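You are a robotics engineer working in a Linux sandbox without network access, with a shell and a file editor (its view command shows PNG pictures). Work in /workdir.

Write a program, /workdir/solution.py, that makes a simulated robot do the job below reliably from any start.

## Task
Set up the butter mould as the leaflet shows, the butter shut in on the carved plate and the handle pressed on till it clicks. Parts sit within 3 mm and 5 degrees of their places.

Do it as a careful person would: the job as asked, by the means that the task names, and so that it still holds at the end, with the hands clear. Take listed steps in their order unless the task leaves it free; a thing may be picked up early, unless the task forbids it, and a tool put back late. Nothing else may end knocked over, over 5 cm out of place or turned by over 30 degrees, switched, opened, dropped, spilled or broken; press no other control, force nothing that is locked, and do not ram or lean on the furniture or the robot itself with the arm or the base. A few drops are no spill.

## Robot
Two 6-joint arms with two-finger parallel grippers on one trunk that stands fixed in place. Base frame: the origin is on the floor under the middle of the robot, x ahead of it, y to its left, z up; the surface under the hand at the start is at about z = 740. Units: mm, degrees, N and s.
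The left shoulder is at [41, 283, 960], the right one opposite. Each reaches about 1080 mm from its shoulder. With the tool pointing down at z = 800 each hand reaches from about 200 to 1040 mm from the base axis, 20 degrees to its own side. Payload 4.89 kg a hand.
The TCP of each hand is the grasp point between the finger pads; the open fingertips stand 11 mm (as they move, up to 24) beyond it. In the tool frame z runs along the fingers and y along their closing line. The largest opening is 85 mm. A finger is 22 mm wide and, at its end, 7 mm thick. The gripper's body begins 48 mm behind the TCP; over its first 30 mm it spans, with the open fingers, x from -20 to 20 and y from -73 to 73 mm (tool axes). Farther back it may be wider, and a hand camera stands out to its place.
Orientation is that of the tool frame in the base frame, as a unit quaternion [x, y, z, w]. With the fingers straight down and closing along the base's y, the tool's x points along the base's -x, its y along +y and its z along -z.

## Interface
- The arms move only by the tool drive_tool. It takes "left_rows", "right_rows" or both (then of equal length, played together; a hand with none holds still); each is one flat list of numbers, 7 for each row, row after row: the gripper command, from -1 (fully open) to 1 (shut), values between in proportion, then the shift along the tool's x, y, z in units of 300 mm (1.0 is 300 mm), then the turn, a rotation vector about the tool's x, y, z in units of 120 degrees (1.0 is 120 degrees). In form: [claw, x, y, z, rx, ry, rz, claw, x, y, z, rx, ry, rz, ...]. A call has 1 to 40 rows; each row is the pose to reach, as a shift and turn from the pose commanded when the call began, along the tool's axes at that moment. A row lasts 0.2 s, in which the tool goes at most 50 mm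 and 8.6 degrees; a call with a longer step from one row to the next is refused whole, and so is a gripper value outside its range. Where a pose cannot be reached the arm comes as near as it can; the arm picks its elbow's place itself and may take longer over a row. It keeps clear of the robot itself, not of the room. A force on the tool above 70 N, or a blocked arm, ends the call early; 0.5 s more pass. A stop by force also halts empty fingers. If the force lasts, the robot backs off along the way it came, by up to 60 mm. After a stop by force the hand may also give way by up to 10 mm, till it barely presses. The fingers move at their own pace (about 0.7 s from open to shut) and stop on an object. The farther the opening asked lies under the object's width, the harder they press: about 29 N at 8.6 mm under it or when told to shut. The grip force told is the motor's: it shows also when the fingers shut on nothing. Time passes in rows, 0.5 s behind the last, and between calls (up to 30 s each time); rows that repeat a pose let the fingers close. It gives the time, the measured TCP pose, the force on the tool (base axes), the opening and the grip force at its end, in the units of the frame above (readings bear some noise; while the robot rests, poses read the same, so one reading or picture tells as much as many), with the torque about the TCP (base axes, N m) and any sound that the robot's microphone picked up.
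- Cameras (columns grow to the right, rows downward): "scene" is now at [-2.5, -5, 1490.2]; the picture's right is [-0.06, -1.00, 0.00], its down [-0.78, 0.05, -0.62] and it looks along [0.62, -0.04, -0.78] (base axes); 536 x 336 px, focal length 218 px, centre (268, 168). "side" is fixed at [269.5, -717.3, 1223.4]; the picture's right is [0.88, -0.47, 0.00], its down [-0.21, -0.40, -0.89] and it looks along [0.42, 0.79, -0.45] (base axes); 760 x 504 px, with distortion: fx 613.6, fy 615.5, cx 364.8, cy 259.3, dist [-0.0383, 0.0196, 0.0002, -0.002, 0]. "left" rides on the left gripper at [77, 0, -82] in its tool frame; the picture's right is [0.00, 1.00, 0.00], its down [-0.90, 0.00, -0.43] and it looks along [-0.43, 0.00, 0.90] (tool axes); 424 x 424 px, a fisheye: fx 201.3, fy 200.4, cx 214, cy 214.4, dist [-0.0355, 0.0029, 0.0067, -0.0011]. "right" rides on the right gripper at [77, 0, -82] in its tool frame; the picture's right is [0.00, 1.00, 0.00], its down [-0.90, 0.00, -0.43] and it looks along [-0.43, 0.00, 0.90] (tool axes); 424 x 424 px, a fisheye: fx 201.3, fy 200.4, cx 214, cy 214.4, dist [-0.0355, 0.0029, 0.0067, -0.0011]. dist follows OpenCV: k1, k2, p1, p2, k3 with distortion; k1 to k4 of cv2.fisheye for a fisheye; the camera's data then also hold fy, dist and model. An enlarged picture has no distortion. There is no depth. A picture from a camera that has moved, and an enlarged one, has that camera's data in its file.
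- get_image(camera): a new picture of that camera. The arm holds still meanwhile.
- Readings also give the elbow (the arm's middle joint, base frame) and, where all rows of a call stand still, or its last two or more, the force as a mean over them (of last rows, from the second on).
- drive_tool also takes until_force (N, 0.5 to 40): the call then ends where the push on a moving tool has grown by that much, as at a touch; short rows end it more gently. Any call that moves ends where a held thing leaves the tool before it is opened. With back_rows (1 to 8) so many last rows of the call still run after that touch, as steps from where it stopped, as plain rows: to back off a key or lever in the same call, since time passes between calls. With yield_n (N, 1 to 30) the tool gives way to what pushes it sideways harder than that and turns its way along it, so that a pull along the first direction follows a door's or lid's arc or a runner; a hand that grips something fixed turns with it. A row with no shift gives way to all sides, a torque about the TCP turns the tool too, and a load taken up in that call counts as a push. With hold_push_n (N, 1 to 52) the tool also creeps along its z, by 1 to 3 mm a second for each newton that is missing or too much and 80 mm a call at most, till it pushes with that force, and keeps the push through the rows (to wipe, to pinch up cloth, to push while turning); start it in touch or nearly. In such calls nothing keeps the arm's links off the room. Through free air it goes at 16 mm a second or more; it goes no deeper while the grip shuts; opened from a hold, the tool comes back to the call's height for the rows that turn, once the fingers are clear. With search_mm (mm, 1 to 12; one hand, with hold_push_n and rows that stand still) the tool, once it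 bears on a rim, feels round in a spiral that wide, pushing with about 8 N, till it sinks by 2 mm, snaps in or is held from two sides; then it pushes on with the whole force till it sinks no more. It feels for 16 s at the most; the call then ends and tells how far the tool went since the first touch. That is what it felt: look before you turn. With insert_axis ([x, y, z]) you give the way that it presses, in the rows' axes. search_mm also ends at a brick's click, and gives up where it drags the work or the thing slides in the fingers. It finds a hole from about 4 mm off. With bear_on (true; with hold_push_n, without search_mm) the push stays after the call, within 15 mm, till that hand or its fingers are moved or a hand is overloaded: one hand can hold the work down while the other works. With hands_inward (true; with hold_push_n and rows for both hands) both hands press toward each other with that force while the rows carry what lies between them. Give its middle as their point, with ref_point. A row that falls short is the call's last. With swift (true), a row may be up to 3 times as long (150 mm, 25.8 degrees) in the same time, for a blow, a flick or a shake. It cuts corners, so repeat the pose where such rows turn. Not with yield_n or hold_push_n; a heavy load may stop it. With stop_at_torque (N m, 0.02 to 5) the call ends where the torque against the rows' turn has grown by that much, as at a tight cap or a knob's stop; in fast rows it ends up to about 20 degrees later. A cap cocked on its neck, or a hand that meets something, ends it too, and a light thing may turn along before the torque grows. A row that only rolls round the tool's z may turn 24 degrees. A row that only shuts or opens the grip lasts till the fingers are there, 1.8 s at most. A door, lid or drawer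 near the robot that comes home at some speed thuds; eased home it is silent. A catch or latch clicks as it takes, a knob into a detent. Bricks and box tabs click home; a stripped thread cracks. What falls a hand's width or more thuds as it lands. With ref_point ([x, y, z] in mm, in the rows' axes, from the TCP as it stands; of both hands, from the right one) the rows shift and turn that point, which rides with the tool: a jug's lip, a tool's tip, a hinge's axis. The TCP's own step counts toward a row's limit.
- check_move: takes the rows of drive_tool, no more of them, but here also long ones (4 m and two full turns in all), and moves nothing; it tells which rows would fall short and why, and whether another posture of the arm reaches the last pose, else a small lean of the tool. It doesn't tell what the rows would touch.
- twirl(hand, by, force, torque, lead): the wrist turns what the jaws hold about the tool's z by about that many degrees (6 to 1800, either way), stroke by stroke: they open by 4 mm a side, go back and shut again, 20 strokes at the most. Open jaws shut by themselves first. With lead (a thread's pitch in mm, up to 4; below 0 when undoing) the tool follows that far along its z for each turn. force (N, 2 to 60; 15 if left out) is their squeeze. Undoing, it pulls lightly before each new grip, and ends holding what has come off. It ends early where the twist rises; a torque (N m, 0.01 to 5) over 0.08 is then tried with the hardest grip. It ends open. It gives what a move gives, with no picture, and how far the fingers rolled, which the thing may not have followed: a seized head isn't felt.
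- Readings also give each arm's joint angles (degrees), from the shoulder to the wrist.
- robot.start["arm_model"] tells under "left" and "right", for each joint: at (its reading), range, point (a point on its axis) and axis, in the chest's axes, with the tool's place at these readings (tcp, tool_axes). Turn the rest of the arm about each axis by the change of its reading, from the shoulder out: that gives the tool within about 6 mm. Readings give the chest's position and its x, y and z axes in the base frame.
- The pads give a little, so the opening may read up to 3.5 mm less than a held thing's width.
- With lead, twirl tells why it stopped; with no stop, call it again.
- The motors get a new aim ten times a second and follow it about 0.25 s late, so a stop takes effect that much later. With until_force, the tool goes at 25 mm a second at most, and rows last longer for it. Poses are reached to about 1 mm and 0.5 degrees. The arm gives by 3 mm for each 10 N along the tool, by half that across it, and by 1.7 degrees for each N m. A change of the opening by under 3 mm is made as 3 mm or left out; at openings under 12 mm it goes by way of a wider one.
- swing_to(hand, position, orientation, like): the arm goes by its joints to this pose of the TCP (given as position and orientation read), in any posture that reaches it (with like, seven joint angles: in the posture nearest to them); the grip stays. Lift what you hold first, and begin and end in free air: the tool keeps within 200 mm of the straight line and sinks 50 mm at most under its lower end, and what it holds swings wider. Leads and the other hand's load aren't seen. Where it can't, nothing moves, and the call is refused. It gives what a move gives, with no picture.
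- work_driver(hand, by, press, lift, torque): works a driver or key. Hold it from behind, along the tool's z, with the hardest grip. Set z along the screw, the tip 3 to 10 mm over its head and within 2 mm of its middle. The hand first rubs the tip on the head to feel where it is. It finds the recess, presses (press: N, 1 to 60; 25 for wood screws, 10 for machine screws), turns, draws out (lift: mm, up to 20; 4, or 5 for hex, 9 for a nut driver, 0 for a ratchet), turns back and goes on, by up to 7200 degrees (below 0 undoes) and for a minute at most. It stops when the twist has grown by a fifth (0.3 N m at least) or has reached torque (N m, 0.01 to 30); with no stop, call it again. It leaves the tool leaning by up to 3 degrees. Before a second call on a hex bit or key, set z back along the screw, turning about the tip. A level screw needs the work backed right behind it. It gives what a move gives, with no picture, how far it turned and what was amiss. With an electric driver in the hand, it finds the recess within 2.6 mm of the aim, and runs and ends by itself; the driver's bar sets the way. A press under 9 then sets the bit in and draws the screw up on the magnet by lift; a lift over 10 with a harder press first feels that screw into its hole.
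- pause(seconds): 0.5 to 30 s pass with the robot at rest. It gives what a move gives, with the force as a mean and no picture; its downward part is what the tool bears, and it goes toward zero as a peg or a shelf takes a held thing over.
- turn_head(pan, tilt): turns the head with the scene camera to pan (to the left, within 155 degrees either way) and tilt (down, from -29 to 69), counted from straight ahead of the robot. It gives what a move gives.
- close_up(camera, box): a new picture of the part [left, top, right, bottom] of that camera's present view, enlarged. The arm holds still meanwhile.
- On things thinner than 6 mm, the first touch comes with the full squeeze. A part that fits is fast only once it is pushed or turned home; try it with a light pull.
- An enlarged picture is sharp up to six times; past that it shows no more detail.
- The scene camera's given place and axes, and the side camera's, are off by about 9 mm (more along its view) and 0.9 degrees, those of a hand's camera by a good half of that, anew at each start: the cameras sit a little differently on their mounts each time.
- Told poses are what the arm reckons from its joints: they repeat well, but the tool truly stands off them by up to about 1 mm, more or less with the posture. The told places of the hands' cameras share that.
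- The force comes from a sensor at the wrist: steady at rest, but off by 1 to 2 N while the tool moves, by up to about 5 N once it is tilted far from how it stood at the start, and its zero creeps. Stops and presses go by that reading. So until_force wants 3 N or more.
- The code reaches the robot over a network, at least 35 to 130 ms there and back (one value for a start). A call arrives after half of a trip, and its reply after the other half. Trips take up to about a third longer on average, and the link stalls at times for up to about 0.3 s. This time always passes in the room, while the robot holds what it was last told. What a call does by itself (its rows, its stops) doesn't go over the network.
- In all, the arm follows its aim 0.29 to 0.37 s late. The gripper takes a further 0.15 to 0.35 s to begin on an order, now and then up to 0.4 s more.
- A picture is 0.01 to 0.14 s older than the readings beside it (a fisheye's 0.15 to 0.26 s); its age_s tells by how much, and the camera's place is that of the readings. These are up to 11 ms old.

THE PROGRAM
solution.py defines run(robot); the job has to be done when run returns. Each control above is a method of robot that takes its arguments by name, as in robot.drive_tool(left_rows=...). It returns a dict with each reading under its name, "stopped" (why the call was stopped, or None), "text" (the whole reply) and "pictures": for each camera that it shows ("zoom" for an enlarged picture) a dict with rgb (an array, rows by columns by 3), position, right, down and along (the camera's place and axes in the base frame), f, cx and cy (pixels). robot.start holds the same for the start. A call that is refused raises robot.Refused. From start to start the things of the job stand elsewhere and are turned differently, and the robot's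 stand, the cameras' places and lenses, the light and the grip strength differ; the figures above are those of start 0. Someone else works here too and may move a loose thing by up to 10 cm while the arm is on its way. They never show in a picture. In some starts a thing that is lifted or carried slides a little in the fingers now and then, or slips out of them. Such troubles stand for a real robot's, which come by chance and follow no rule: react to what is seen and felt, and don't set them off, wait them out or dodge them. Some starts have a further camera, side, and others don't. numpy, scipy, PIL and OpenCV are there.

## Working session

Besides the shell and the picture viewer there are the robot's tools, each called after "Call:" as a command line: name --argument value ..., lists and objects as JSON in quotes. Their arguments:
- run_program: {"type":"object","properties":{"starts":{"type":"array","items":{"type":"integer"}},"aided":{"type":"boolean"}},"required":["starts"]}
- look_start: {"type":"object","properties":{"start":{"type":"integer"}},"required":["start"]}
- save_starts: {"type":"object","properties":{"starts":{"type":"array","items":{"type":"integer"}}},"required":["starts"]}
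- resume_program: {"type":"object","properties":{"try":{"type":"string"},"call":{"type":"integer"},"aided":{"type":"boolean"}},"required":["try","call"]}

Start 0 reads:
clock: 0.0
left_position: [617.0, 207.9, 1069.0]
left_orientation: [0.0, 1.0, 0.0, 0.001]
left_force: [0.0, 0.0, 0.0]
left_torque: [0.0, 0.0, 0.0]
left_finger_gap: 85.1
left_finger_force: 0.0
left_joint angles: [7.9, 12.7, 0.0, 86.6, 99.4, 90.0, 7.8]
left_elbow: [152.1, 400.0, 1375.0]
right_position: [516.9, -216.3, 1071.7]
right_orientation: [0.001, 1.0, 0.0, 0.0]
right_force: [0.0, 0.0, 0.0]
right_torque: [0.0, 0.0, 0.0]
right_finger_gap: 85.1
right_finger_force: 0.1
right_joint angles: [8.5, -0.4, 0.0, 100.9, 100.4, 90.0, 8.6]
right_elbow: [55.9, -414.1, 1385.1]
chest position: [-0.1, -0.2, 960.0]
chest axes: [[1.0, -0.0002, 0.0], [0.0002, 1.0, 0.0], [0.0, 0.0, 1.0]]
head pan, tilt: [-3.5, 51.4]
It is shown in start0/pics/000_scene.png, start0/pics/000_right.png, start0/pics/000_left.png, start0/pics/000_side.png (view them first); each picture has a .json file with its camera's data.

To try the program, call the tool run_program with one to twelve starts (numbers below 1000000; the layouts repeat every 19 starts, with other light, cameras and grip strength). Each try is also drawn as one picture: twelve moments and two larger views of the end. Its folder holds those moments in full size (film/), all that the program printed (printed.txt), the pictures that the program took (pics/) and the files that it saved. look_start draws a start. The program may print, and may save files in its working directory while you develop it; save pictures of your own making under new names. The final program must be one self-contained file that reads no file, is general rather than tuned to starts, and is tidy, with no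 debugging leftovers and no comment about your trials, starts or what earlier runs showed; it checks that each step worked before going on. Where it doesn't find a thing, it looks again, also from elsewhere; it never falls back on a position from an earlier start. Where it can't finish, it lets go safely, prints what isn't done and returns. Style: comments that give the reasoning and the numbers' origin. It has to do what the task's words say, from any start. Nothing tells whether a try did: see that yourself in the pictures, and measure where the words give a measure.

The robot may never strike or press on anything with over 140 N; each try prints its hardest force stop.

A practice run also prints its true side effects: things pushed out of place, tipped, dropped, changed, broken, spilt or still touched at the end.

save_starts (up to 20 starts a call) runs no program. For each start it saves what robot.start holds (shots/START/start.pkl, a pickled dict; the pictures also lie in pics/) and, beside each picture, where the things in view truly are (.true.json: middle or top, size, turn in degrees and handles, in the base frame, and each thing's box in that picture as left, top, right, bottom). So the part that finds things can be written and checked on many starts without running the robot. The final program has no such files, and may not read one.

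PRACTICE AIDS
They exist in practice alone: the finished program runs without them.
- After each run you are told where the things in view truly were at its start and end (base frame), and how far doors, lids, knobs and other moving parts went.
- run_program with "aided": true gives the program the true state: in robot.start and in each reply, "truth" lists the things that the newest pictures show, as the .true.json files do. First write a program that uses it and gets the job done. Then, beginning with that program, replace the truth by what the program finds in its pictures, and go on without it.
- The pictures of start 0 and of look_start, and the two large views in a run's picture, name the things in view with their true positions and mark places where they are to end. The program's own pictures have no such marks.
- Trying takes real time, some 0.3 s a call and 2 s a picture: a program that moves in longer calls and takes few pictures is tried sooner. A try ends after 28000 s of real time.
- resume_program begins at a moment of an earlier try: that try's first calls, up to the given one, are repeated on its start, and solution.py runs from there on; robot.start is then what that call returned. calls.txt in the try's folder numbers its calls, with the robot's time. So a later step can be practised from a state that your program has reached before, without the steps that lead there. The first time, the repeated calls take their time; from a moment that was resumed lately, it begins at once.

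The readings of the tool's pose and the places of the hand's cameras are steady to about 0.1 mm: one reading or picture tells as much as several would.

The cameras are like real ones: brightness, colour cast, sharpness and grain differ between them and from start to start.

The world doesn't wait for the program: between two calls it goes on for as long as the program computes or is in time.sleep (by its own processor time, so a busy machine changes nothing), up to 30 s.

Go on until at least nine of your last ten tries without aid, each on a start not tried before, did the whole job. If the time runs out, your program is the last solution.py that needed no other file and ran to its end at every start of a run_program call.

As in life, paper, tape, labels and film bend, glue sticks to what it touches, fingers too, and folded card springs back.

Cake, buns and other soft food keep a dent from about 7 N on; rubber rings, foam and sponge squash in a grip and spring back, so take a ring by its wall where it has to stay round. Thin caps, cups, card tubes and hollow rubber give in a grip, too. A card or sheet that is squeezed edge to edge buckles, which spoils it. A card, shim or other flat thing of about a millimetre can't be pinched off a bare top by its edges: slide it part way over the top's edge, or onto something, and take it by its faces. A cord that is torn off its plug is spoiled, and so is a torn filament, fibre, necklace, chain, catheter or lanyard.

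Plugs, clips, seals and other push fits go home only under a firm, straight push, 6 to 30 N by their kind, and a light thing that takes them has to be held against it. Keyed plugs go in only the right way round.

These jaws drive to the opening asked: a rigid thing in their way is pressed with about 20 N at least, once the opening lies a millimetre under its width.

```bash
cd /workdir; ls -laR . | head -50; cat start0/pics/*.json; nproc; free -g; python3 -c "import cv2, scipy, numpy, sys; print(cv2.__version__, scipy.__version__, numpy.__version__, sys.version)"; pip list 2>/dev/null
```

```text
.:
total 16
drwxr-xr-x  4 agent agent 4096 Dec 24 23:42 .
drwxr-xr-x 22 root  root  4096 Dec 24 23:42 ..
drwxr-xr-x  2 agent agent 4096 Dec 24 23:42 pics
drwxr-xr-x  3 agent agent 4096 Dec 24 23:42 start0

./pics:
total 8
drwxr-xr-x 2 agent agent 4096 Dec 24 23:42 .
drwxr-xr-x 4 agent agent 4096 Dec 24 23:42 ..

./start0:
total 12
drwxr-xr-x 3 agent agent 4096 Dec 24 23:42 .
drwxr-xr-x 4 agent agent 4096 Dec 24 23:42 ..
drwxr-xr-x 2 agent agent 4096 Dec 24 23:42 pics

./start0/pics:
total 1356
drwxr-xr-x 2 agent agent   4096 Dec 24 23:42 .
drwxr-xr-x 3 agent agent   4096 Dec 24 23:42 ..
-rw-r--r-- 1 agent agent    272 Jan  1  1970 000_left.json
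-rw-r--r-- 1 agent agent 265050 Jan  1  1970 000_left.png
-rw-r--r-- 1 agent agent    270 Jan  1  1970 000_right.json
-rw-r--r-- 1 agent agent 273687 Jan  1  1970 000_right.png
-rw-r--r-- 1 agent agent    195 Jan  1  1970 000_scene.json
-rw-r--r-- 1 agent agent 268564 Jan  1  1970 000_scene.png
-rw-r--r-- 1 agent agent    275 Jan  1  1970 000_side.json
-rw-r--r-- 1 agent agent 550685 Jan  1  1970 000_side.png
{"position": [539.4, 208.1, 1151.6], "right": [-0.0001, 1.0, -0.0006], "down": [0.9024, 0.0004, 0.4311], "along": [0.4311, -0.0004, -0.9024], "f": 201.3, "cx": 214.0, "cy": 214.4, "fy": 200.4, "dist": [-0.0355, 0.0029, 0.0067, -0.0011], "model": "fisheye", "age_s": 0.168}{"position": [439.5, -217.3, 1152.6], "right": [0.001, 1.0, -0.0007], "down": [0.903, -0.0006, 0.4295], "along": [0.4295, -0.0011, -0.903], "f": 201.3, "cx": 214.0, "cy": 214.4, "fy": 200.4, "dist": [-0.0355, 0.0029, 0.0067, -0.0011], "model": "fisheye", "age_s": 0.178}{"position": [-2.5, -5.0, 1490.2], "right": [-0.0607, -0.9982, 0.0], "down": [-0.7804, 0.0475, -0.6235], "along": [0.6223, -0.0378, -0.7819], "f": 217.6, "cx": 268.0, "cy": 168.0, "age_s": 0.067}{"position": [269.5, -717.3, 1223.4], "right": [0.8835, -0.4685, 0.0], "down": [-0.2125, -0.4007, -0.8912], "along": [0.4175, 0.7874, -0.4536], "f": 613.6, "cx": 364.8, "cy": 259.3, "fy": 615.5, "dist": [-0.0383, 0.0196, 0.0002, -0.002, 0], "model": "radial", "age_s": 0.068}2
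               total        used        free      shared  buff/cache   available
Mem:               3           0           3           0           0           3
Swap:              0           0           0
4.12.0 1.16.1 2.3.5 3.13.15 (main, Aug  5 2026, 12:25:43) [GCC 15.3.0]
```

View /workdir/start0/pics/000_scene.png

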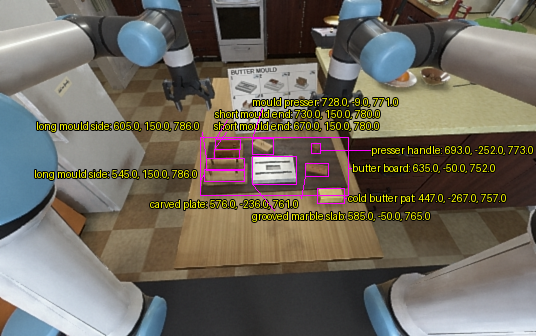

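View /workdir/start0/pics/000_right.png

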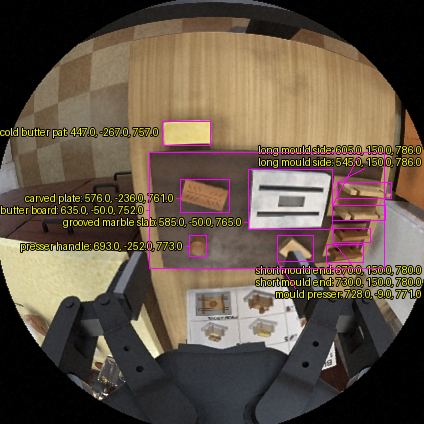

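View /workdir/start0/pics/000_left.png

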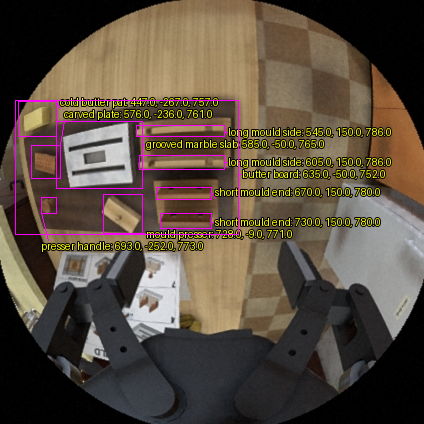

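View /workdir/start0/pics/000_side.png

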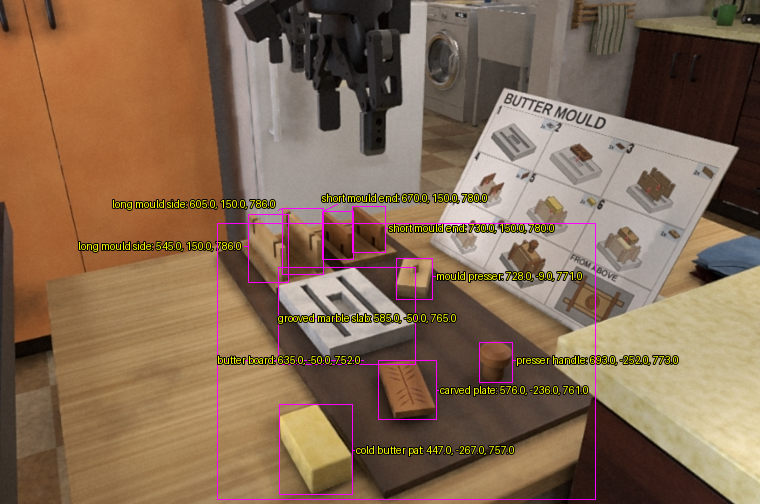

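Call:
save_starts --starts '[0,1,2,3,4,5,6,7,8,9,10,11,12,13,14,15,16,17,18]'

```text
shots/0: start.pkl, pics/000_scene.true.json, pics/000_right.true.json, pics/000_left.true.json, pics/000_side.true.json
shots/1: start.pkl, pics/000_scene.true.json, pics/000_right.true.json, pics/000_left.true.json, pics/000_side.true.json
shots/2: start.pkl, pics/000_scene.true.json, pics/000_right.true.json, pics/000_left.true.json, pics/000_side.true.json
shots/3: start.pkl, pics/000_scene.true.json, pics/000_right.true.json, pics/000_left.true.json, pics/000_side.true.json
shots/4: start.pkl, pics/000_scene.true.json, pics/000_right.true.json, pics/000_left.true.json, pics/000_side.true.json
shots/5: start.pkl, pics/000_scene.true.json, pics/000_right.true.json, pics/000_left.true.json, pics/000_side.true.json
shots/6: start.pkl, pics/000_scene.true.json, pics/000_right.true.json, pics/000_left.true.json, pics/000_side.true.json
shots/7: start.pkl, pics/000_scene.true.json, pics/000_right.true.json, pics/000_left.true.json, pics/000_side.true.json
shots/8: start.pkl, pics/000_scene.true.json, pics/000_right.true.json, pics/000_left.true.json, pics/000_side.true.json
shots/9: start.pkl, pics/000_scene.true.json, pics/000_right.true.json, pics/000_left.true.json, pics/000_side.true.json
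shots/10: start.pkl, pics/000_scene.true.json, pics/000_right.true.json, pics/000_left.true.json, pics/000_side.true.json
shots/11: start.pkl, pics/000_scene.true.json, pics/000_right.true.json, pics/000_left.true.json, pics/000_side.true.json
shots/12: start.pkl, pics/000_scene.true.json, pics/000_right.true.json, pics/000_left.true.json, pics/000_side.true.json
shots/13: start.pkl, pics/000_scene.true.json, pics/000_right.true.json, pics/000_left.true.json, pics/000_side.true.json
shots/14: start.pkl, pics/000_scene.true.json, pics/000_right.true.json, pics/000_left.true.json, pics/000_side.true.json
shots/15: start.pkl, pics/000_scene.true.json, pics/000_right.true.json, pics/000_left.true.json, pics/000_side.true.json
shots/16: start.pkl, pics/000_scene.true.json, pics/000_right.true.json, pics/000_left.true.json, pics/000_side.true.json
shots/17: start.pkl, pics/000_scene.true.json, pics/000_right.true.json, pics/000_left.true.json, pics/000_side.true.json
shots/18: start.pkl, pics/000_scene.true.json, pics/000_right.true.json, pics/000_left.true.json, pics/000_side.true.json
```

```bash
cd /workdir; ls -R shots/0; cat shots/0/pics/000_scene.true.json; python3 -c "
import pickle
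d=pickle.load(open('shots/0/start.pkl','rb'))
for k,v in d.items():
    if k=='pictures':
        for c,p in v.items(): print(c,{a:(b if a!='rgb' else b.shape) for a,b in p.items()})
    else: print(k,':',v)
"
```

```text
shots/0:
pics
start.pkl

shots/0/pics:
000_left.json
000_left.png
000_left.true.json
000_right.json
000_right.png
000_right.true.json
000_scene.json
000_scene.png
000_scene.true.json
000_side.json
000_side.png
000_side.true.json
{"time_s": 0.0, "things": [{"name": "carved plate", "centre": [576.0, -236.0, 761.0], "size": [90.0, 46.0, 18.0], "yaw": -107.0, "tilt": 0, "foot_top_z": [752.0, 770.0], "box": [305, 163, 328, 176]}, {"name": "long mould side", "centre": [545.0, 150.0, 786.0], "size": [150.0, 10.0, 68.0], "yaw": -90.0, "tilt": 0, "foot_top_z": [752.0, 820.0], "box": [204, 169, 244, 181]}, {"name": "short mould end", "centre": [670.0, 150.0, 780.0], "size": [104.0, 10.0, 56.0], "yaw": -90.0, "tilt": 0, "foot_top_z": [752.0, 808.0], "box": [214, 149, 239, 158]}, {"name": "long mould side", "centre": [605.0, 150.0, 786.0], "size": [150.0, 10.0, 68.0], "yaw": -90.0, "tilt": 0, "foot_top_z": [752.0, 820.0], "box": [206, 158, 244, 170]}, {"name": "short mould end", "centre": [730.0, 150.0, 780.0], "size": [104.0, 10.0, 56.0], "yaw": -90.0, "tilt": 0, "foot_top_z": [752.0, 808.0], "box": [215, 139, 240, 149]}, {"name": "cold butter pat", "centre": [447.0, -267.0, 757.0], "size": [89.0, 45.0, 34.0], "yaw": -90.0, "tilt": 0, "foot_top_z": [740.0, 774.0], "box": [317, 188, 344, 203]}, {"name": "mould presser", "centre": [728.0, -9.0, 771.0], "size": [90.0, 46.0, 38.0], "yaw": -129.0, "tilt": 0, "foot_top_z": [752.0, 790.0], "box": [252, 138, 273, 154]}, {"name": "presser handle", "centre": [693.0, -252.0, 773.0], "size": [38.0, 38.0, 42.0], "yaw": -82.0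, "tilt": 0, "foot_top_z": [752.0, 794.0], "box": [311, 143, 320, 153]}, {"name": "grooved marble slab", "centre": [585.0, -50.0, 765.0], "size": [180.0, 125.0, 26.0], "yaw": -90.0, "tilt": 0, "foot_top_z": [752.0, 778.0], "box": [252, 156, 296, 184]}, {"name": "butter board", "centre": [635.0, -50.0, 752.0], "size": [600.0, 300.0, 24.0], "yaw": -90.0, "tilt": 0, "foot_top_z": [740.0, 764.0], "box": [200, 137, 348, 195]}]}stopped : None
text : clock: 0.0
left_position: [617.0, 207.9, 1069.0]
left_orientation: [0.0, 1.0, 0.0, 0.001]
left_force: [0.0, 0.0, 0.0]
left_torque: [0.0, 0.0, 0.0]
left_finger_gap: 85.1
left_finger_force: 0.0
left_joint angles: [7.9, 12.7, 0.0, 86.6, 99.4, 90.0, 7.8]
left_elbow: [152.1, 400.0, 1375.0]
right_position: [516.9, -216.3, 1071.7]
right_orientation: [0.001, 1.0, 0.0, 0.0]
right_force: [0.0, 0.0, 0.0]
right_torque: [0.0, 0.0, 0.0]
right_finger_gap: 85.1
right_finger_force: 0.1
right_joint angles: [8.5, -0.4, 0.0, 100.9, 100.4, 90.0, 8.6]
right_elbow: [55.9, -414.1, 1385.1]
chest position: [-0.1, -0.2, 960.0]
chest axes: [[1.0, -0.0002, 0.0], [0.0002, 1.0, 0.0], [0.0, 0.0, 1.0]]
head pan, tilt: [-3.5, 51.4]
clock : 0.0
left_position : [617.0, 207.9, 1069.0]
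left_orientation : [0.0, 1.0, 0.0, 0.001]
left_force : [0.0, 0.0, 0.0]
left_torque : [0.0, 0.0, 0.0]
left_finger_gap : 85.1
left_finger_force : 0.0
left_joint angles : [7.9, 12.7, 0.0, 86.6, 99.4, 90.0, 7.8]
left_elbow : [152.1, 400.0, 1375.0]
right_position : [516.9, -216.3, 1071.7]
right_orientation : [0.001, 1.0, 0.0, 0.0]
right_force : [0.0, 0.0, 0.0]
right_torque : [0.0, 0.0, 0.0]
right_finger_gap : 85.1
right_finger_force : 0.1
right_joint angles : [8.5, -0.4, 0.0, 100.9, 100.4, 90.0, 8.6]
right_elbow : [55.9, -414.1, 1385.1]
chest position : [-0.1, -0.2, 960.0]
chest axes : [[1.0, -0.0002, 0.0], [0.0002, 1.0, 0.0], [0.0, 0.0, 1.0]]
head pan, tilt : [-3.5, 51.4]
scene {'position': array([  -2.5,   -5. , 1490.2]), 'right': array([-0.0607, -0.9982,  0.    ]), 'down': array([-0.7804,  0.0475, -0.6235]), 'along': array([ 0.6223, -0.0378, -0.7819]), 'f': 217.6, 'cx': 268.0, 'cy': 168.0, 'age_s': 0.067, 'rgb': (336, 536, 3)}
right {'position': array([ 439.5, -217.3, 1152.6]), 'right': array([ 1.e-03,  1.e+00, -7.e-04]), 'down': array([ 9.030e-01, -6.000e-04,  4.295e-01]), 'along': array([ 0.4295, -0.0011, -0.903 ]), 'f': 201.3, 'cx': 214.0, 'cy': 214.4, 'fy': 200.4, 'dist': array([-0.0355,  0.0029,  0.0067, -0.0011]), 'model': 'fisheye', 'age_s': 0.178, 'rgb': (424, 424, 3)}
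left {'position': array([ 539.4,  208.1, 1151.6]), 'right': array([-1.e-04,  1.e+00, -6.e-04]), 'down': array([9.024e-01, 4.000e-04, 4.311e-01]), 'along': array([ 4.311e-01, -4.000e-04, -9.024e-01]), 'f': 201.3, 'cx': 214.0, 'cy': 214.4, 'fy': 200.4, 'dist': array([-0.0355,  0.0029,  0.0067, -0.0011]), 'model': 'fisheye', 'age_s': 0.168, 'rgb': (424, 424, 3)}
side {'position': array([ 269.5, -717.3, 1223.4]), 'right': array([ 0.8835, -0.4685,  0.    ]), 'down': array([-0.2125, -0.4007, -0.8912]), 'along': array([ 0.4175,  0.7874, -0.4536]), 'f': 613.6, 'cx': 364.8, 'cy': 259.3, 'fy': 615.5, 'dist': array([-0.0383,  0.0196,  0.0002, -0.002 ,  0.    ]), 'model': 'radial', 'age_s': 0.068, 'rgb': (504, 760, 3)}
arm_model : {'left': {'at': [7.86, 12.73, 0.0, 86.61, 99.4, 90.03, 7.84], 'range': [[-170.0, 170.0], [-95.0, 112.0], [0.0, 0.0], [2.0, 164.0], [-66.0, 273.0], [-170.0, 170.0], [-175.0, 175.0]], 'point': [[60.0, 420.0, 0.0], [41.1, 283.3, 0.0], [41.1, 283.3, 0.0], [151.8, 400.3, 414.6], [535.0, 347.4, 350.9], [517.6, 221.6, 350.9], [616.8, 207.9, 251.0]], 'axis': [[0.0, 0.0, -1.0], [0.1367, 0.9906, 0.0], [0.0, 0.0, 0.0], [0.1367, 0.9906, 0.0], [-0.1367, -0.9906, 0.0], [0.9906, -0.1367, 0.0009], [-0.001, -0.0003, 1.0]], 'slides': [False, False, False, False, False, False, False], 'tcp': [616.9, 208.0, 109.0], 'tool_axes': [[-1.0, 0.0003, -0.001], [0.0003, 1.0, 0.0003], [0.001, 0.0003, -1.0]]}, 'right': {'at': [8.51, -0.43, 0.0, 100.9, 100.43, 90.0, 8.57], 'range': [[-170.0, 170.0], [-95.0, 112.0], [0.0, 0.0], [2.0, 164.0], [-66.0, 273.0], [-170.0, 170.0], [-175.0, 175.0]], 'point': [[60.0, -420.0, 0.0], [39.6, -283.5, 0.0], [39.6, -283.5, 0.0], [55.8, -413.5, 425.0], [437.1, -356.5, 353.7], [418.3, -230.9, 353.7], [517.1, -216.1, 253.6]], 'axis': [[0.0, 0.0, 1.0], [-0.148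, 0.989, 0.0], [0.0, 0.0, 0.0], [-0.148, 0.989, 0.0], [0.148, -0.989, 0.0], [-0.989, -0.148, 0.0008], [-0.0008, -0.0001, -1.0]], 'slides': [False, False, False, False, False, False, False], 'tcp': [517.0, -216.1, 111.6], 'tool_axes': [[-1.0, 0.0011, 0.0008], [0.0011, 1.0, -0.0001], [-0.0008, -0.0001, -1.0]]}}
```

```bash
cd /workdir; python3 -c "
import json,glob,pickle
for s in range(19):
    th={}
    d=pickle.load(open(f'shots/{s}/start.pkl','rb'))
    print('start',s,d['left_position'],d['right_position'],d['head pan, tilt'], list(d['pictures']), d['chest position'])
    t=json.load(open(f'shots/{s}/pics/000_scene.true.json'))
    for x in sorted(t['things'],key=lambda x:x['name']): print('   ',x['name'],x['centre'],x['size'],x['yaw'],x['tilt'],x['foot_top_z'])
"
```

```text
start 0 [617.0, 207.9, 1069.0] [516.9, -216.3, 1071.7] [-3.5, 51.4] ['scene', 'right', 'left', 'side'] [-0.1, -0.2, 960.0]
    butter board [635.0, -50.0, 752.0] [600.0, 300.0, 24.0] -90.0 0 [740.0, 764.0]
    carved plate [576.0, -236.0, 761.0] [90.0, 46.0, 18.0] -107.0 0 [752.0, 770.0]
    cold butter pat [447.0, -267.0, 757.0] [89.0, 45.0, 34.0] -90.0 0 [740.0, 774.0]
    grooved marble slab [585.0, -50.0, 765.0] [180.0, 125.0, 26.0] -90.0 0 [752.0, 778.0]
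    long mould side [545.0, 150.0, 786.0] [150.0, 10.0, 68.0] -90.0 0 [752.0, 820.0]
    long mould side [605.0, 150.0, 786.0] [150.0, 10.0, 68.0] -90.0 0 [752.0, 820.0]
    mould presser [728.0, -9.0, 771.0] [90.0, 46.0, 38.0] -129.0 0 [752.0, 790.0]
    presser handle [693.0, -252.0, 773.0] [38.0, 38.0, 42.0] -82.0 0 [752.0, 794.0]
    short mould end [670.0, 150.0, 780.0] [104.0, 10.0, 56.0] -90.0 0 [752.0, 808.0]
    short mould end [730.0, 150.0, 780.0] [104.0, 10.0, 56.0] -90.0 0 [752.0, 808.0]
start 1 [652.8, 267.7, 997.3] [514.5, -221.6, 1067.2] [-5.7, 49.4] ['scene', 'right', 'left', 'side'] [-0.1, 0.2, 959.9]
    butter board [735.0, -50.0, 752.0] [600.0, 300.0, 24.0] -90.0 0 [740.0, 764.0]
    carved plate [553.0, 89.0, 751.0] [90.0, 46.0, 18.0] 39.0 4 [739.0, 763.0]
    cold butter pat [656.0, -331.0, 769.0] [89.0, 45.0, 34.0] -169.0 0 [752.0, 786.0]
    grooved marble slab [685.0, -50.0, 765.0] [180.0, 125.0, 26.0] -90.0 0 [752.0, 778.0]
    long mould side [645.0, 150.0, 786.0] [150.0, 10.0, 68.0] -90.0 0 [752.0, 820.0]
    long mould side [705.0, 150.0, 786.0] [150.0, 10.0, 68.0] -90.0 0 [752.0, 820.0]
    mould presser [829.0, -15.0, 771.0] [90.0, 46.0, 38.0] -40.0 0 [752.0, 790.0]
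    presser handle [459.0, -44.0, 757.0] [38.0, 38.0, 42.0] 108.0 75 [726.0, 788.0]
    short mould end [770.0, 150.0, 780.0] [104.0, 10.0, 56.0] -90.0 0 [752.0, 808.0]
    short mould end [830.0, 150.0, 780.0] [104.0, 10.0, 56.0] -90.0 0 [752.0, 808.0]
start 2 [678.1, 411.1, 1054.5] [541.8, -144.4, 1010.0] [3.7, 43.5] ['scene', 'right', 'left', 'side'] [-0.1, -0.2, 960.0]
    butter board [835.0, 50.0, 752.0] [600.0, 300.0, 24.0] -90.0 0 [740.0, 764.0]
    carved plate [696.0, -134.0, 761.0] [90.0, 46.0, 18.0] 168.0 0 [752.0, 770.0]
    cold butter pat [834.0, -92.0, 769.0] [89.0, 45.0, 34.0] 14.0 0 [752.0, 786.0]
    grooved marble slab [785.0, 50.0, 765.0] [180.0, 125.0, 26.0] -90.0 0 [752.0, 778.0]
    long mould side [745.0, 250.0, 786.0] [150.0, 10.0, 68.0] -90.0 0 [752.0, 820.0]
    long mould side [805.0, 250.0, 786.0] [150.0, 10.0, 68.0] -90.0 0 [752.0, 820.0]
    mould presser [951.0, -215.0, 771.0] [90.0, 46.0, 38.0] 180.0 0 [752.0, 790.0]
    presser handle [895.0, 13.0, 773.0] [38.0, 38.0, 42.0] -144.0 0 [752.0, 794.0]
    short mould end [870.0, 250.0, 780.0] [104.0, 10.0, 56.0] -90.0 0 [752.0, 808.0]
    short mould end [930.0, 250.0, 780.0] [104.0, 10.0, 56.0] -90.0 0 [752.0, 808.0]
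start 3 [641.3, 162.1, 1022.0] [616.3, -312.4, 1021.5] [-6.7, 43.1] ['scene', 'right', 'left', 'side'] [-0.3, 0.1, 960.1]
    butter board [835.0, -50.0, 752.0] [600.0, 300.0, 24.0] -90.0 0 [740.0, 764.0]
    carved plate [761.0, -299.0, 761.0] [90.0, 46.0, 18.0] -34.0 0 [752.0, 770.0]
    cold butter pat [638.0, -160.0, 757.0] [89.0, 45.0, 34.0] 104.0 0 [740.0, 774.0]
    grooved marble slab [785.0, -50.0, 765.0] [180.0, 125.0, 26.0] -90.0 0 [752.0, 778.0]
    long mould side [745.0, 150.0, 786.0] [150.0, 10.0, 68.0] -90.0 0 [752.0, 820.0]
    long mould side [805.0, 150.0, 786.0] [150.0, 10.0, 68.0] -90.0 0 [752.0, 820.0]
    mould presser [947.0, -268.0, 771.0] [90.0, 46.0, 38.0] 120.0 0 [752.0, 790.0]
    presser handle [963.0, -173.0, 773.0] [38.0, 38.0, 42.0] 47.0 0 [752.0, 794.0]
    short mould end [870.0, 150.0, 780.0] [104.0, 10.0, 56.0] -90.0 0 [752.0, 808.0]
    short mould end [930.0, 150.0, 780.0] [104.0, 10.0, 56.0] -90.0 0 [752.0, 808.0]
start 4 [574.1, 408.3, 1063.3] [551.0, -102.8, 1029.0] [5.7, 45.3] ['scene', 'right', 'left', 'side'] [-0.1, -0.1, 959.8]
    butter board [785.0, 100.0, 752.0] [600.0, 300.0, 24.0] -90.0 0 [740.0, 764.0]
    carved plate [754.0, -50.0, 761.0] [90.0, 46.0, 18.0] 12.0 0 [752.0, 770.0]
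    cold butter pat [608.0, -107.0, 764.0] [89.0, 45.0, 34.0] -74.0 24 [739.0, 788.0]
    grooved marble slab [735.0, 100.0, 765.0] [180.0, 125.0, 26.0] -90.0 0 [752.0, 778.0]
    long mould side [695.0, 300.0, 786.0] [150.0, 10.0, 68.0] -90.0 0 [752.0, 820.0]
    long mould side [755.0, 300.0, 786.0] [150.0, 10.0, 68.0] -90.0 0 [752.0, 820.0]
    mould presser [857.0, 22.0, 771.0] [90.0, 46.0, 38.0] -90.0 0 [752.0, 790.0]
    presser handle [949.0, 205.0, 761.0] [38.0, 38.0, 42.0] -137.0 0 [740.0, 782.0]
    short mould end [820.0, 300.0, 780.0] [104.0, 10.0, 56.0] -90.0 0 [752.0, 808.0]
    short mould end [880.0, 300.0, 780.0] [104.0, 10.0, 56.0] -90.0 0 [752.0, 808.0]
start 5 [560.4, 321.6, 1094.1] [635.0, -195.9, 1097.0] [10.5, 45.6] ['scene', 'right', 'left', 'side'] [0.0, -0.2, 960.1]
    carved plate [658.0, -115.0, 761.0] [90.0, 46.0, 18.0] 96.0 0 [752.0, 770.0]
    cold butter pat [948.0, -132.0, 764.0] [89.0, 45.0, 34.0] 89.0 28 [739.0, 790.0]
    grooved marble slab [735.0, 100.0, 765.0] [180.0, 125.0, 26.0] -90.0 0 [752.0, 778.0]
    long mould side [695.0, 300.0, 786.0] [150.0, 10.0, 68.0] -90.0 0 [752.0, 820.0]
    long mould side [755.0, 300.0, 786.0] [150.0, 10.0, 68.0] -90.0 0 [752.0, 820.0]
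    mould presser [854.0, -35.0, 771.0] [90.0, 46.0, 38.0] -106.0 0 [752.0, 790.0]
    presser handle [855.0, 131.0, 773.0] [38.0, 38.0, 42.0] -27.0 0 [752.0, 794.0]
    short mould end [820.0, 300.0, 780.0] [104.0, 10.0, 56.0] -90.0 0 [752.0, 808.0]
    short mould end [880.0, 300.0, 780.0] [104.0, 10.0, 56.0] -90.0 0 [752.0, 808.0]
start 6 [654.8, 274.6, 1055.1] [651.3, -273.9, 1096.5] [-3.1, 45.7] ['scene', 'right', 'left', 'side'] [-0.1, 0.1, 959.9]
    butter board [735.0, 50.0, 752.0] [600.0, 300.0, 24.0] -90.0 0 [740.0, 764.0]
    carved plate [607.0, -226.0, 761.0] [90.0, 46.0, 18.0] -52.0 0 [752.0, 770.0]
    cold butter pat [715.0, -135.0, 769.0] [89.0, 45.0, 34.0] -90.0 0 [752.0, 786.0]
    grooved marble slab [685.0, 50.0, 765.0] [180.0, 125.0, 26.0] -90.0 0 [752.0, 778.0]
    long mould side [645.0, 250.0, 786.0] [150.0, 10.0, 68.0] -90.0 0 [752.0, 820.0]
    long mould side [705.0, 250.0, 786.0] [150.0, 10.0, 68.0] -90.0 0 [752.0, 820.0]
    mould presser [833.0, -40.0, 771.0] [90.0, 46.0, 38.0] -98.0 0 [752.0, 790.0]
    presser handle [829.0, 50.0, 773.0] [38.0, 38.0, 42.0] 12.0 0 [752.0, 794.0]
    short mould end [770.0, 250.0, 780.0] [104.0, 10.0, 56.0] -90.0 0 [752.0, 808.0]
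    short mould end [830.0, 250.0, 780.0] [104.0, 10.0, 56.0] -90.0 0 [752.0, 808.0]
start 7 [503.3, 246.5, 1072.5] [698.2, -338.3, 1003.4] [-4.6, 50.0] ['scene', 'right', 'left', 'side'] [-0.0, -0.0, 960.0]
    butter board [685.0, -50.0, 752.0] [600.0, 300.0, 24.0] -90.0 0 [740.0, 764.0]
    butter mould leaflet [1019.0, -126.0, 873.0] [420.0, 193.0, 265.0] -92.0 0 [740.0, 1005.0]
    carved plate [749.0, -22.0, 761.0] [90.0, 46.0, 18.0] 99.0 0 [752.0, 770.0]
    cold butter pat [492.0, -209.0, 757.0] [89.0, 45.0, 34.0] 94.0 0 [740.0, 774.0]
    grooved marble slab [635.0, -50.0, 765.0] [180.0, 125.0, 26.0] -90.0 0 [752.0, 778.0]Traceback (most recent call last):
  File "<string>", line 8, in <module>
    for x in sorted(t['things'],key=lambda x:x['name']): print('   ',x['name'],x['centre'],x['size'],x['yaw'],x['tilt'],x['foot_top_z'])
                                                                                           ~^^^^^^^^
KeyError: 'size'
```

```bash
cd /workdir; mkdir -p v; python3 -c "
from PIL import Image
W=Image.new('RGB',(536*3,336*4))
for s in range(12):
    W.paste(Image.open(f'shots/{s}/pics/000_scene.png'),((s%3)*536,(s//3)*336))
W.save('v/scenes.png')
W=Image.new('RGB',(536*3,336*3))
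for s in range(12,19):
    W.paste(Image.open(f'shots/{s}/pics/000_scene.png'),(((s-12)%3)*536,((s-12)//3)*336))
W.save('v/scenes2.png')
"
```

```text
(no output)
```

View /workdir/v/scenes.png

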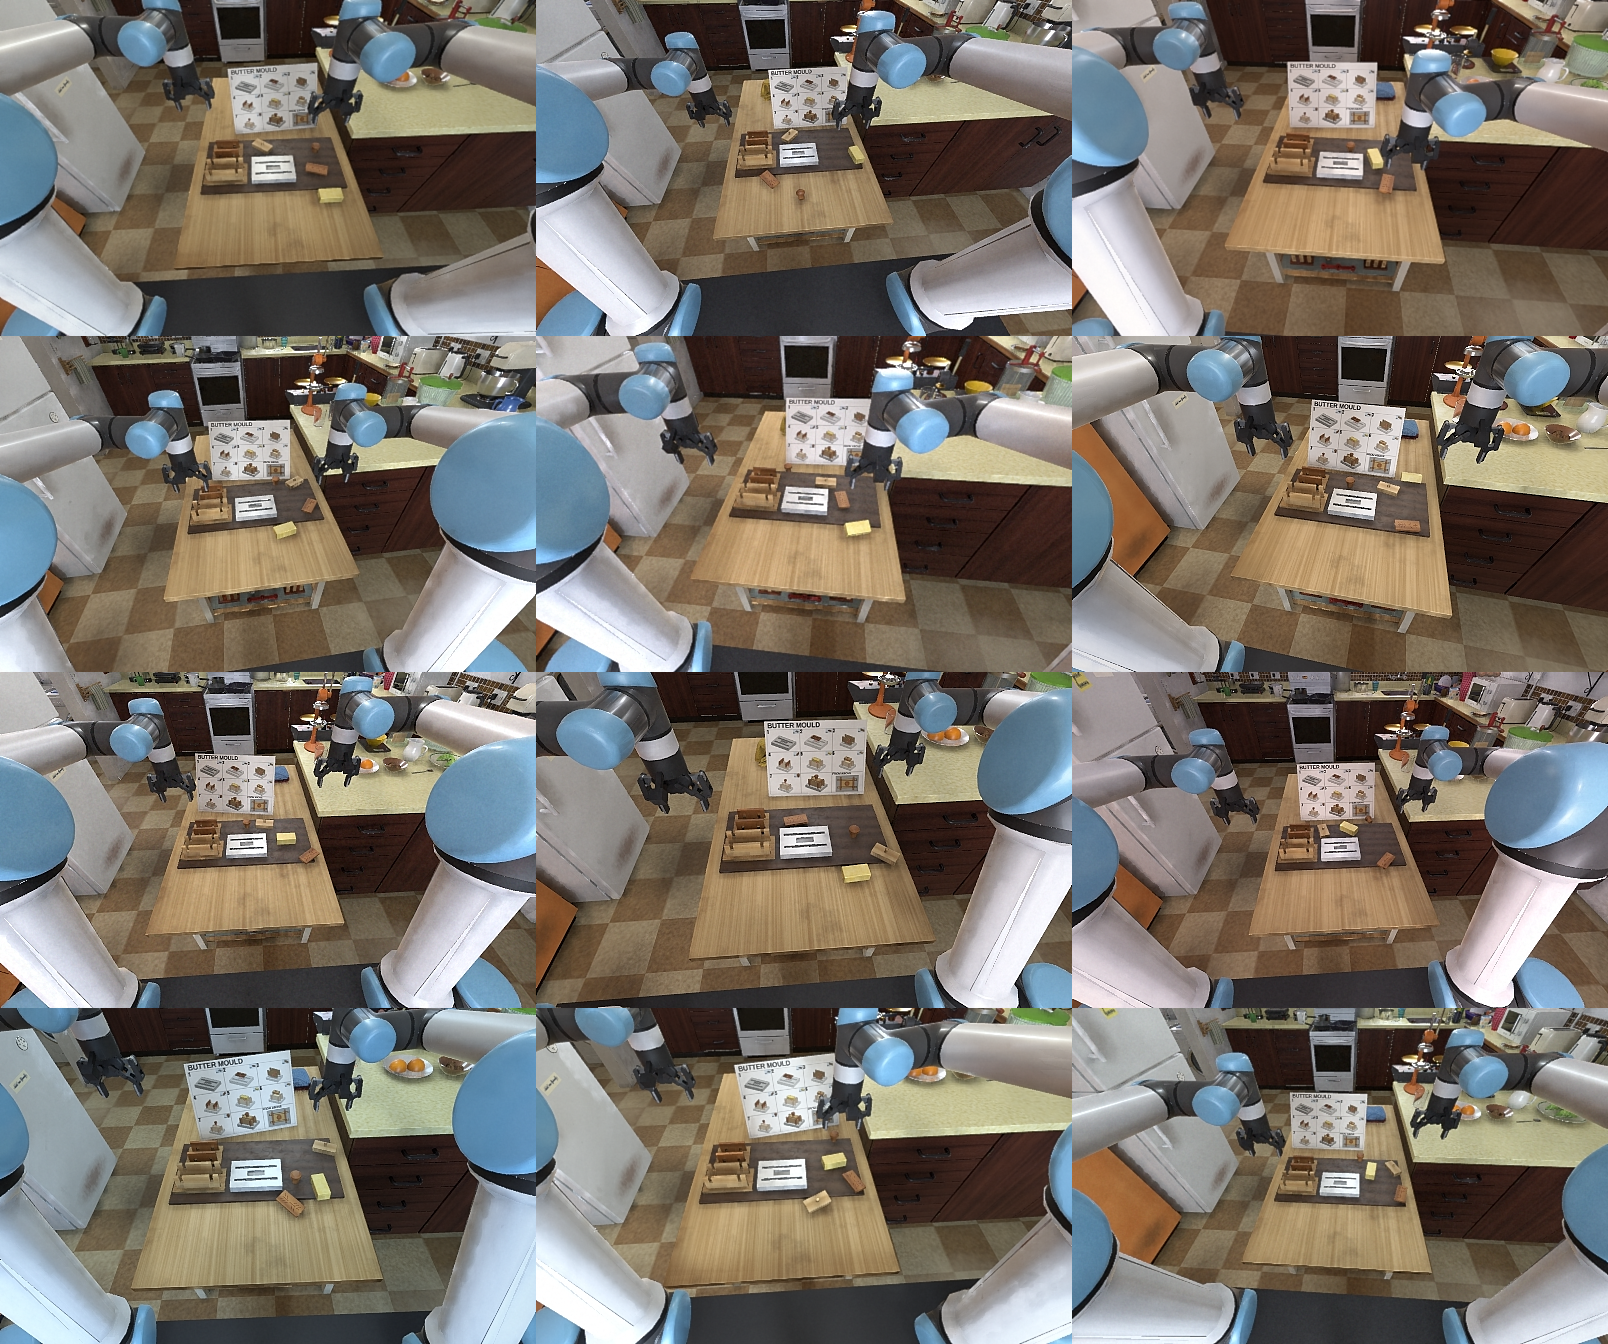

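```bash
cd /workdir; python3 -c "
import json,glob,pickle
for s in range(0,19):
    th={}
    d=pickle.load(open(f'shots/{s}/start.pkl','rb'))
    print('start',s,d['left_position'],d['right_position'],d['head pan, tilt'], list(d['pictures']), round(d['pictures']['scene']['f']))
    for f in glob.glob(f'shots/{s}/pics/*.true.json'):
        t=json.load(open(f))
        for x in t['things']:
            x.pop('box')
            th[x['name']]=x
    for k,x in sorted(th.items()):
        if 'mould side' in k or 'mould end' in k: continue
        if s<7 and 'leaflet' not in k and 'size' in x: continue
        if 'size' in x: print('   ',x['name'],x['centre'],x['yaw'],x['tilt'],x['foot_top_z'], x['size'] if 'leaf' in k else '')
        else: print('   ',x)
"
```

```text
start 0 [617.0, 207.9, 1069.0] [516.9, -216.3, 1071.7] [-3.5, 51.4] ['scene', 'right', 'left', 'side'] 218
start 1 [652.8, 267.7, 997.3] [514.5, -221.6, 1067.2] [-5.7, 49.4] ['scene', 'right', 'left', 'side'] 203
start 2 [678.1, 411.1, 1054.5] [541.8, -144.4, 1010.0] [3.7, 43.5] ['scene', 'right', 'left', 'side'] 263Traceback (most recent call last):
  File "<string>", line 10, in <module>
    x.pop('box')
    ~~~~~^^^^^^^
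KeyError: 'box'
```

```bash
cd /workdir; python3 -c "
import json,glob,pickle
for s in range(0,19):
    th={}
    d=pickle.load(open(f'shots/{s}/start.pkl','rb'))
    print('start',s,d['left_position'],d['right_position'],d['head pan, tilt'], list(d['pictures']), round(d['pictures']['scene']['f']))
    for f in glob.glob(f'shots/{s}/pics/*.true.json'):
        t=json.load(open(f))
        for x in t['things']:
            x.pop('box',0)
            th[x['name']]=x
    for k,x in sorted(th.items()):
        if 'mould side' in k or 'mould end' in k: continue
        if s<7 and 'leaflet' not in k and 'size' in x: continue
        if 'size' in x: print('   ',x['name'],x['centre'],x['yaw'],x['tilt'],x['foot_top_z'], x['size'] if 'leaf' in k else '')
        else: print('   ',x)
"
```

```text
start 0 [617.0, 207.9, 1069.0] [516.9, -216.3, 1071.7] [-3.5, 51.4] ['scene', 'right', 'left', 'side'] 218
start 1 [652.8, 267.7, 997.3] [514.5, -221.6, 1067.2] [-5.7, 49.4] ['scene', 'right', 'left', 'side'] 203
start 2 [678.1, 411.1, 1054.5] [541.8, -144.4, 1010.0] [3.7, 43.5] ['scene', 'right', 'left', 'side'] 263
start 3 [641.3, 162.1, 1022.0] [616.3, -312.4, 1021.5] [-6.7, 43.1] ['scene', 'right', 'left', 'side'] 232
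start 4 [574.1, 408.3, 1063.3] [551.0, -102.8, 1029.0] [5.7, 45.3] ['scene', 'right', 'left', 'side'] 255
start 5 [560.4, 321.6, 1094.1] [635.0, -195.9, 1097.0] [10.5, 45.6] ['scene', 'right', 'left', 'side'] 254
start 6 [654.8, 274.6, 1055.1] [651.3, -273.9, 1096.5] [-3.1, 45.7] ['scene', 'right', 'left', 'side'] 217
start 7 [503.3, 246.5, 1072.5] [698.2, -338.3, 1003.4] [-4.6, 50.0] ['scene', 'right', 'left', 'side'] 266
    butter board [685.0, -50.0, 752.0] -90.0 0 [740.0, 764.0] 
    butter mould leaflet [1019.0, -126.0, 873.0] -92.0 0 [740.0, 1005.0] [420.0, 193.0, 265.0]
    carved plate [749.0, -22.0, 761.0] 99.0 0 [752.0, 770.0] 
    cold butter pat [492.0, -209.0, 757.0] 94.0 0 [740.0, 774.0] 
    grooved marble slab [635.0, -50.0, 765.0] -90.0 0 [752.0, 778.0] 
    {'name': 'linen top drawer', 'centre': [834.0, -665.0, 754.0], 'handles': [[686.0, -665.0, 772.0]], 'moves': 'slides', 'axis': [-1.0, 0.0, 0.0], 'now': 0.0, 'shut_open': [0.0, 230.0]}
    mould presser [560.0, -327.0, 771.0] 50.0 0 [752.0, 790.0] 
    presser handle [665.0, -235.0, 773.0] -34.0 0 [752.0, 794.0] 
start 8 [598.9, 311.3, 1023.4] [662.8, -336.6, 1004.6] [-3.8, 44.4] ['scene', 'right', 'left', 'side'] 210
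    butter board [735.0, -50.0, 752.0] -90.0 0 [740.0, 764.0] 
    carved plate [602.0, -255.0, 761.0] 137.0 0 [752.0, 770.0] 
    cold butter pat [828.0, -104.0, 769.0] 53.0 0 [752.0, 786.0] 
    grooved marble slab [685.0, -50.0, 765.0] -90.0 0 [752.0, 778.0] 
    mould presser [821.0, 31.0, 771.0] -166.0 0 [752.0, 790.0] 
    presser handle [908.0, -224.0, 757.0] -104.0 76 [729.0, 786.0] 
start 9 [656.3, 391.1, 1103.4] [674.9, -192.9, 1014.7] [-0.9, 49.1] ['scene', 'right', 'left', 'side'] 268
    butter board [685.0, 50.0, 752.0] -90.0 0 [740.0, 764.0] 
    carved plate [511.0, -63.0, 755.0] 45.0 14 [735.0, 776.0] 
    cold butter pat [568.0, -169.0, 769.0] -173.0 0 [752.0, 786.0] 
    grooved marble slab [635.0, 50.0, 765.0] -90.0 0 [752.0, 778.0] 
    mould presser [764.0, -218.0, 771.0] 68.0 0 [752.0, 790.0] 
    presser handle [611.0, -89.0, 773.0] -31.0 0 [752.0, 794.0] 
start 10 [647.1, 342.1, 1074.0] [542.2, -143.5, 1028.7] [-2.6, 51.2] ['scene', 'right', 'left', 'side'] 242
    butter board [635.0, 50.0, 752.0] -90.0 0 [740.0, 764.0] 
    carved plate [536.0, -217.0, 761.0] 23.0 0 [752.0, 770.0] 
    cold butter pat [637.0, -155.0, 769.0] -79.0 0 [752.0, 786.0] 
    grooved marble slab [585.0, 50.0, 765.0] -90.0 0 [752.0, 778.0] 
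    mould presser [456.0, -73.0, 766.0] -66.0 11 [739.0, 792.0] 
    presser handle [777.0, -175.0, 773.0] 6.0 0 [752.0, 794.0] 
start 11 [516.6, 294.1, 1053.3] [598.3, -262.1, 1087.2] [4.3, 47.5] ['scene', 'right', 'left', 'side'] 204
    butter board [685.0, 50.0, 752.0] -90.0 0 [740.0, 764.0] 
    carved plate [594.0, -232.0, 761.0] -18.0 0 [752.0, 770.0] 
    cold butter pat [730.0, -100.0, 769.0] 170.0 0 [752.0, 786.0] 
    grooved marble slab [635.0, 50.0, 765.0] -90.0 0 [752.0, 778.0] 
    mould presser [758.0, -214.0, 771.0] 28.0 0 [752.0, 790.0] 
    presser handle [826.0, -47.0, 773.0] -34.0 0 [752.0, 794.0] 
start 12 [597.4, 331.4, 1070.5] [625.1, -253.0, 1042.6] [1.0, 46.0] ['scene', 'right', 'left', 'side'] 219
    butter board [735.0, 50.0, 752.0] -90.0 0 [740.0, 764.0] 
    carved plate [631.0, -181.0, 761.0] 66.0 0 [752.0, 770.0] 
    cold butter pat [731.0, -138.0, 769.0] 12.0 0 [752.0, 786.0] 
    grooved marble slab [685.0, 50.0, 765.0] -90.0 0 [752.0, 778.0] 
    mould presser [853.0, -156.0, 771.0] -29.0 0 [752.0, 790.0] 
    presser handle [572.0, 182.0, 761.0] -140.0 0 [740.0, 782.0] 
start 13 [592.7, 315.7, 1082.4] [571.9, -221.1, 1027.4] [6.7, 47.3] ['scene', 'right', 'left', 'side'] 218
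    carved plate [916.0, -208.0, 761.0] 125.0 0 [752.0, 770.0] 
    cold butter pat [788.0, -168.0, 769.0] -152.0 0 [752.0, 786.0] 
    grooved marble slab [785.0, 0.0, 765.0] -90.0 0 [752.0, 778.0] 
    mould presser [921.0, 22.0, 771.0] -109.0 0 [752.0, 790.0] 
    presser handle [548.0, -165.0, 758.0] -104.0 76 [727.0, 788.0] 
start 14 [712.5, 361.4, 1000.7] [533.9, -170.1, 1051.7] [-0.5, 46.6] ['scene', 'right', 'left', 'side'] 213
    butter board [735.0, 0.0, 752.0] -90.0 0 [740.0, 764.0] 
    carved plate [559.0, -248.0, 751.0] -117.0 5 [738.0, 763.0] 
    cold butter pat [713.0, -164.0, 769.0] 60.0 0 [752.0, 786.0] 
    grooved marble slab [685.0, 0.0, 765.0] -90.0 0 [752.0, 778.0] 
    mould presser [802.0, 2.0, 771.0] 78.0 0 [752.0, 790.0] 
    presser handle [957.0, -132.0, 761.0] 144.0 180 [740.0, 782.0] 
start 15 [528.6, 185.9, 1089.5] [508.6, -307.1, 1012.2] [-1.9, 50.8] ['scene', 'right', 'left', 'side'] 260
    butter board [635.0, -50.0, 752.0] -90.0 0 [740.0, 764.0] 
    carved plate [507.0, -316.0, 761.0] 46.0 0 [752.0, 770.0] 
    cold butter pat [617.0, -297.0, 769.0] 52.0 0 [752.0, 786.0] 
    grooved marble slab [585.0, -50.0, 765.0] -90.0 0 [752.0, 778.0] 
    mould presser [553.0, -194.0, 771.0] -164.0 0 [752.0, 790.0] 
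    presser handle [763.0, -153.0, 773.0] -117.0 0 [752.0, 794.0] 
start 16 [623.4, 194.0, 1072.1] [712.6, -284.4, 1005.7] [-2.4, 43.0] ['scene', 'right', 'left', 'side'] 242
    butter board [835.0, -50.0, 752.0] -90.0 0 [740.0, 764.0] 
    carved plate [977.0, -222.0, 761.0] 81.0 0 [752.0, 770.0] 
    cold butter pat [856.0, -217.0, 769.0] -34.0 0 [752.0, 786.0] 
    grooved marble slab [785.0, -50.0, 765.0] -90.0 0 [752.0, 778.0] 
    mould presser [728.0, -244.0, 771.0] 7.0 0 [752.0, 790.0] 
    presser handle [828.0, -323.0, 773.0] 119.0 0 [752.0, 794.0] 
start 17 [516.6, 217.8, 1041.2] [599.5, -279.6, 1038.4] [2.8, 48.7] ['scene', 'right', 'left', 'side'] 251
    butter board [685.0, -50.0, 752.0] -90.0 0 [740.0, 764.0] 
    carved plate [511.0, -186.0, 751.0] 114.0 5 [738.0, 763.0] 
    cold butter pat [631.0, -193.0, 769.0] 178.0 0 [752.0, 786.0] 
    grooved marble slab [635.0, -50.0, 765.0] -90.0 0 [752.0, 778.0] 
    mould presser [824.0, -166.0, 771.0] 12.0 0 [752.0, 790.0] 
    presser handle [855.0, 73.0, 761.0] 174.0 0 [740.0, 782.0] 
start 18 [626.4, 354.4, 1087.0] [651.2, -150.8, 1014.9] [1.1, 47.0] ['scene', 'right', 'left', 'side'] 208
    butter board [785.0, 100.0, 752.0] -90.0 0 [740.0, 764.0] 
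    carved plate [702.0, -169.0, 761.0] -101.0 0 [752.0, 770.0] 
    cold butter pat [584.0, -70.0, 757.0] -149.0 0 [740.0, 774.0] 
    grooved marble slab [735.0, 100.0, 765.0] -90.0 0 [752.0, 778.0] 
    mould presser [865.0, -107.0, 771.0] -73.0 0 [752.0, 790.0] 
    presser handle [571.0, 97.0, 761.0] -31.0 180 [740.0, 782.0] 
```

```bash
cd /workdir; cat > solution.py <<'EOF'
import numpy as np
from PIL import Image
def run(robot):
    def cu(cam, box, name):
        r = robot.close_up(camera=cam, box=box)
        p = r['pictures']['zoom']
        print(name, {k:(v if k!='rgb' else v.shape) for k,v in p.items()}, r['text'][:300])
        Image.fromarray(p['rgb']).save(name+'.png')
    cu('scene',[225,55,325,140],'leaf')
    cu('scene',[228,60,278,105],'leaf_a')
    cu('scene',[270,60,322,105],'leaf_b')
    cu('scene',[228,95,278,140],'leaf_c')
    cu('scene',[270,95,322,140],'leaf_d')
    cu('side',[420,80,750,340],'leaf_side')
    cu('side',[235,195,405,305],'walls')
    cu('side',[270,255,440,375],'slab')
    cu('side',[370,330,530,430],'plate')
    cu('side',[380,245,450,310],'presser')
    cu('left',[130,110,250,240],'wallsL')
    cu('right',[170,170,250,270],'plateR')
    cu('right',[240,160,340,270],'slabR')
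EOF
```

```text
(no output)
```

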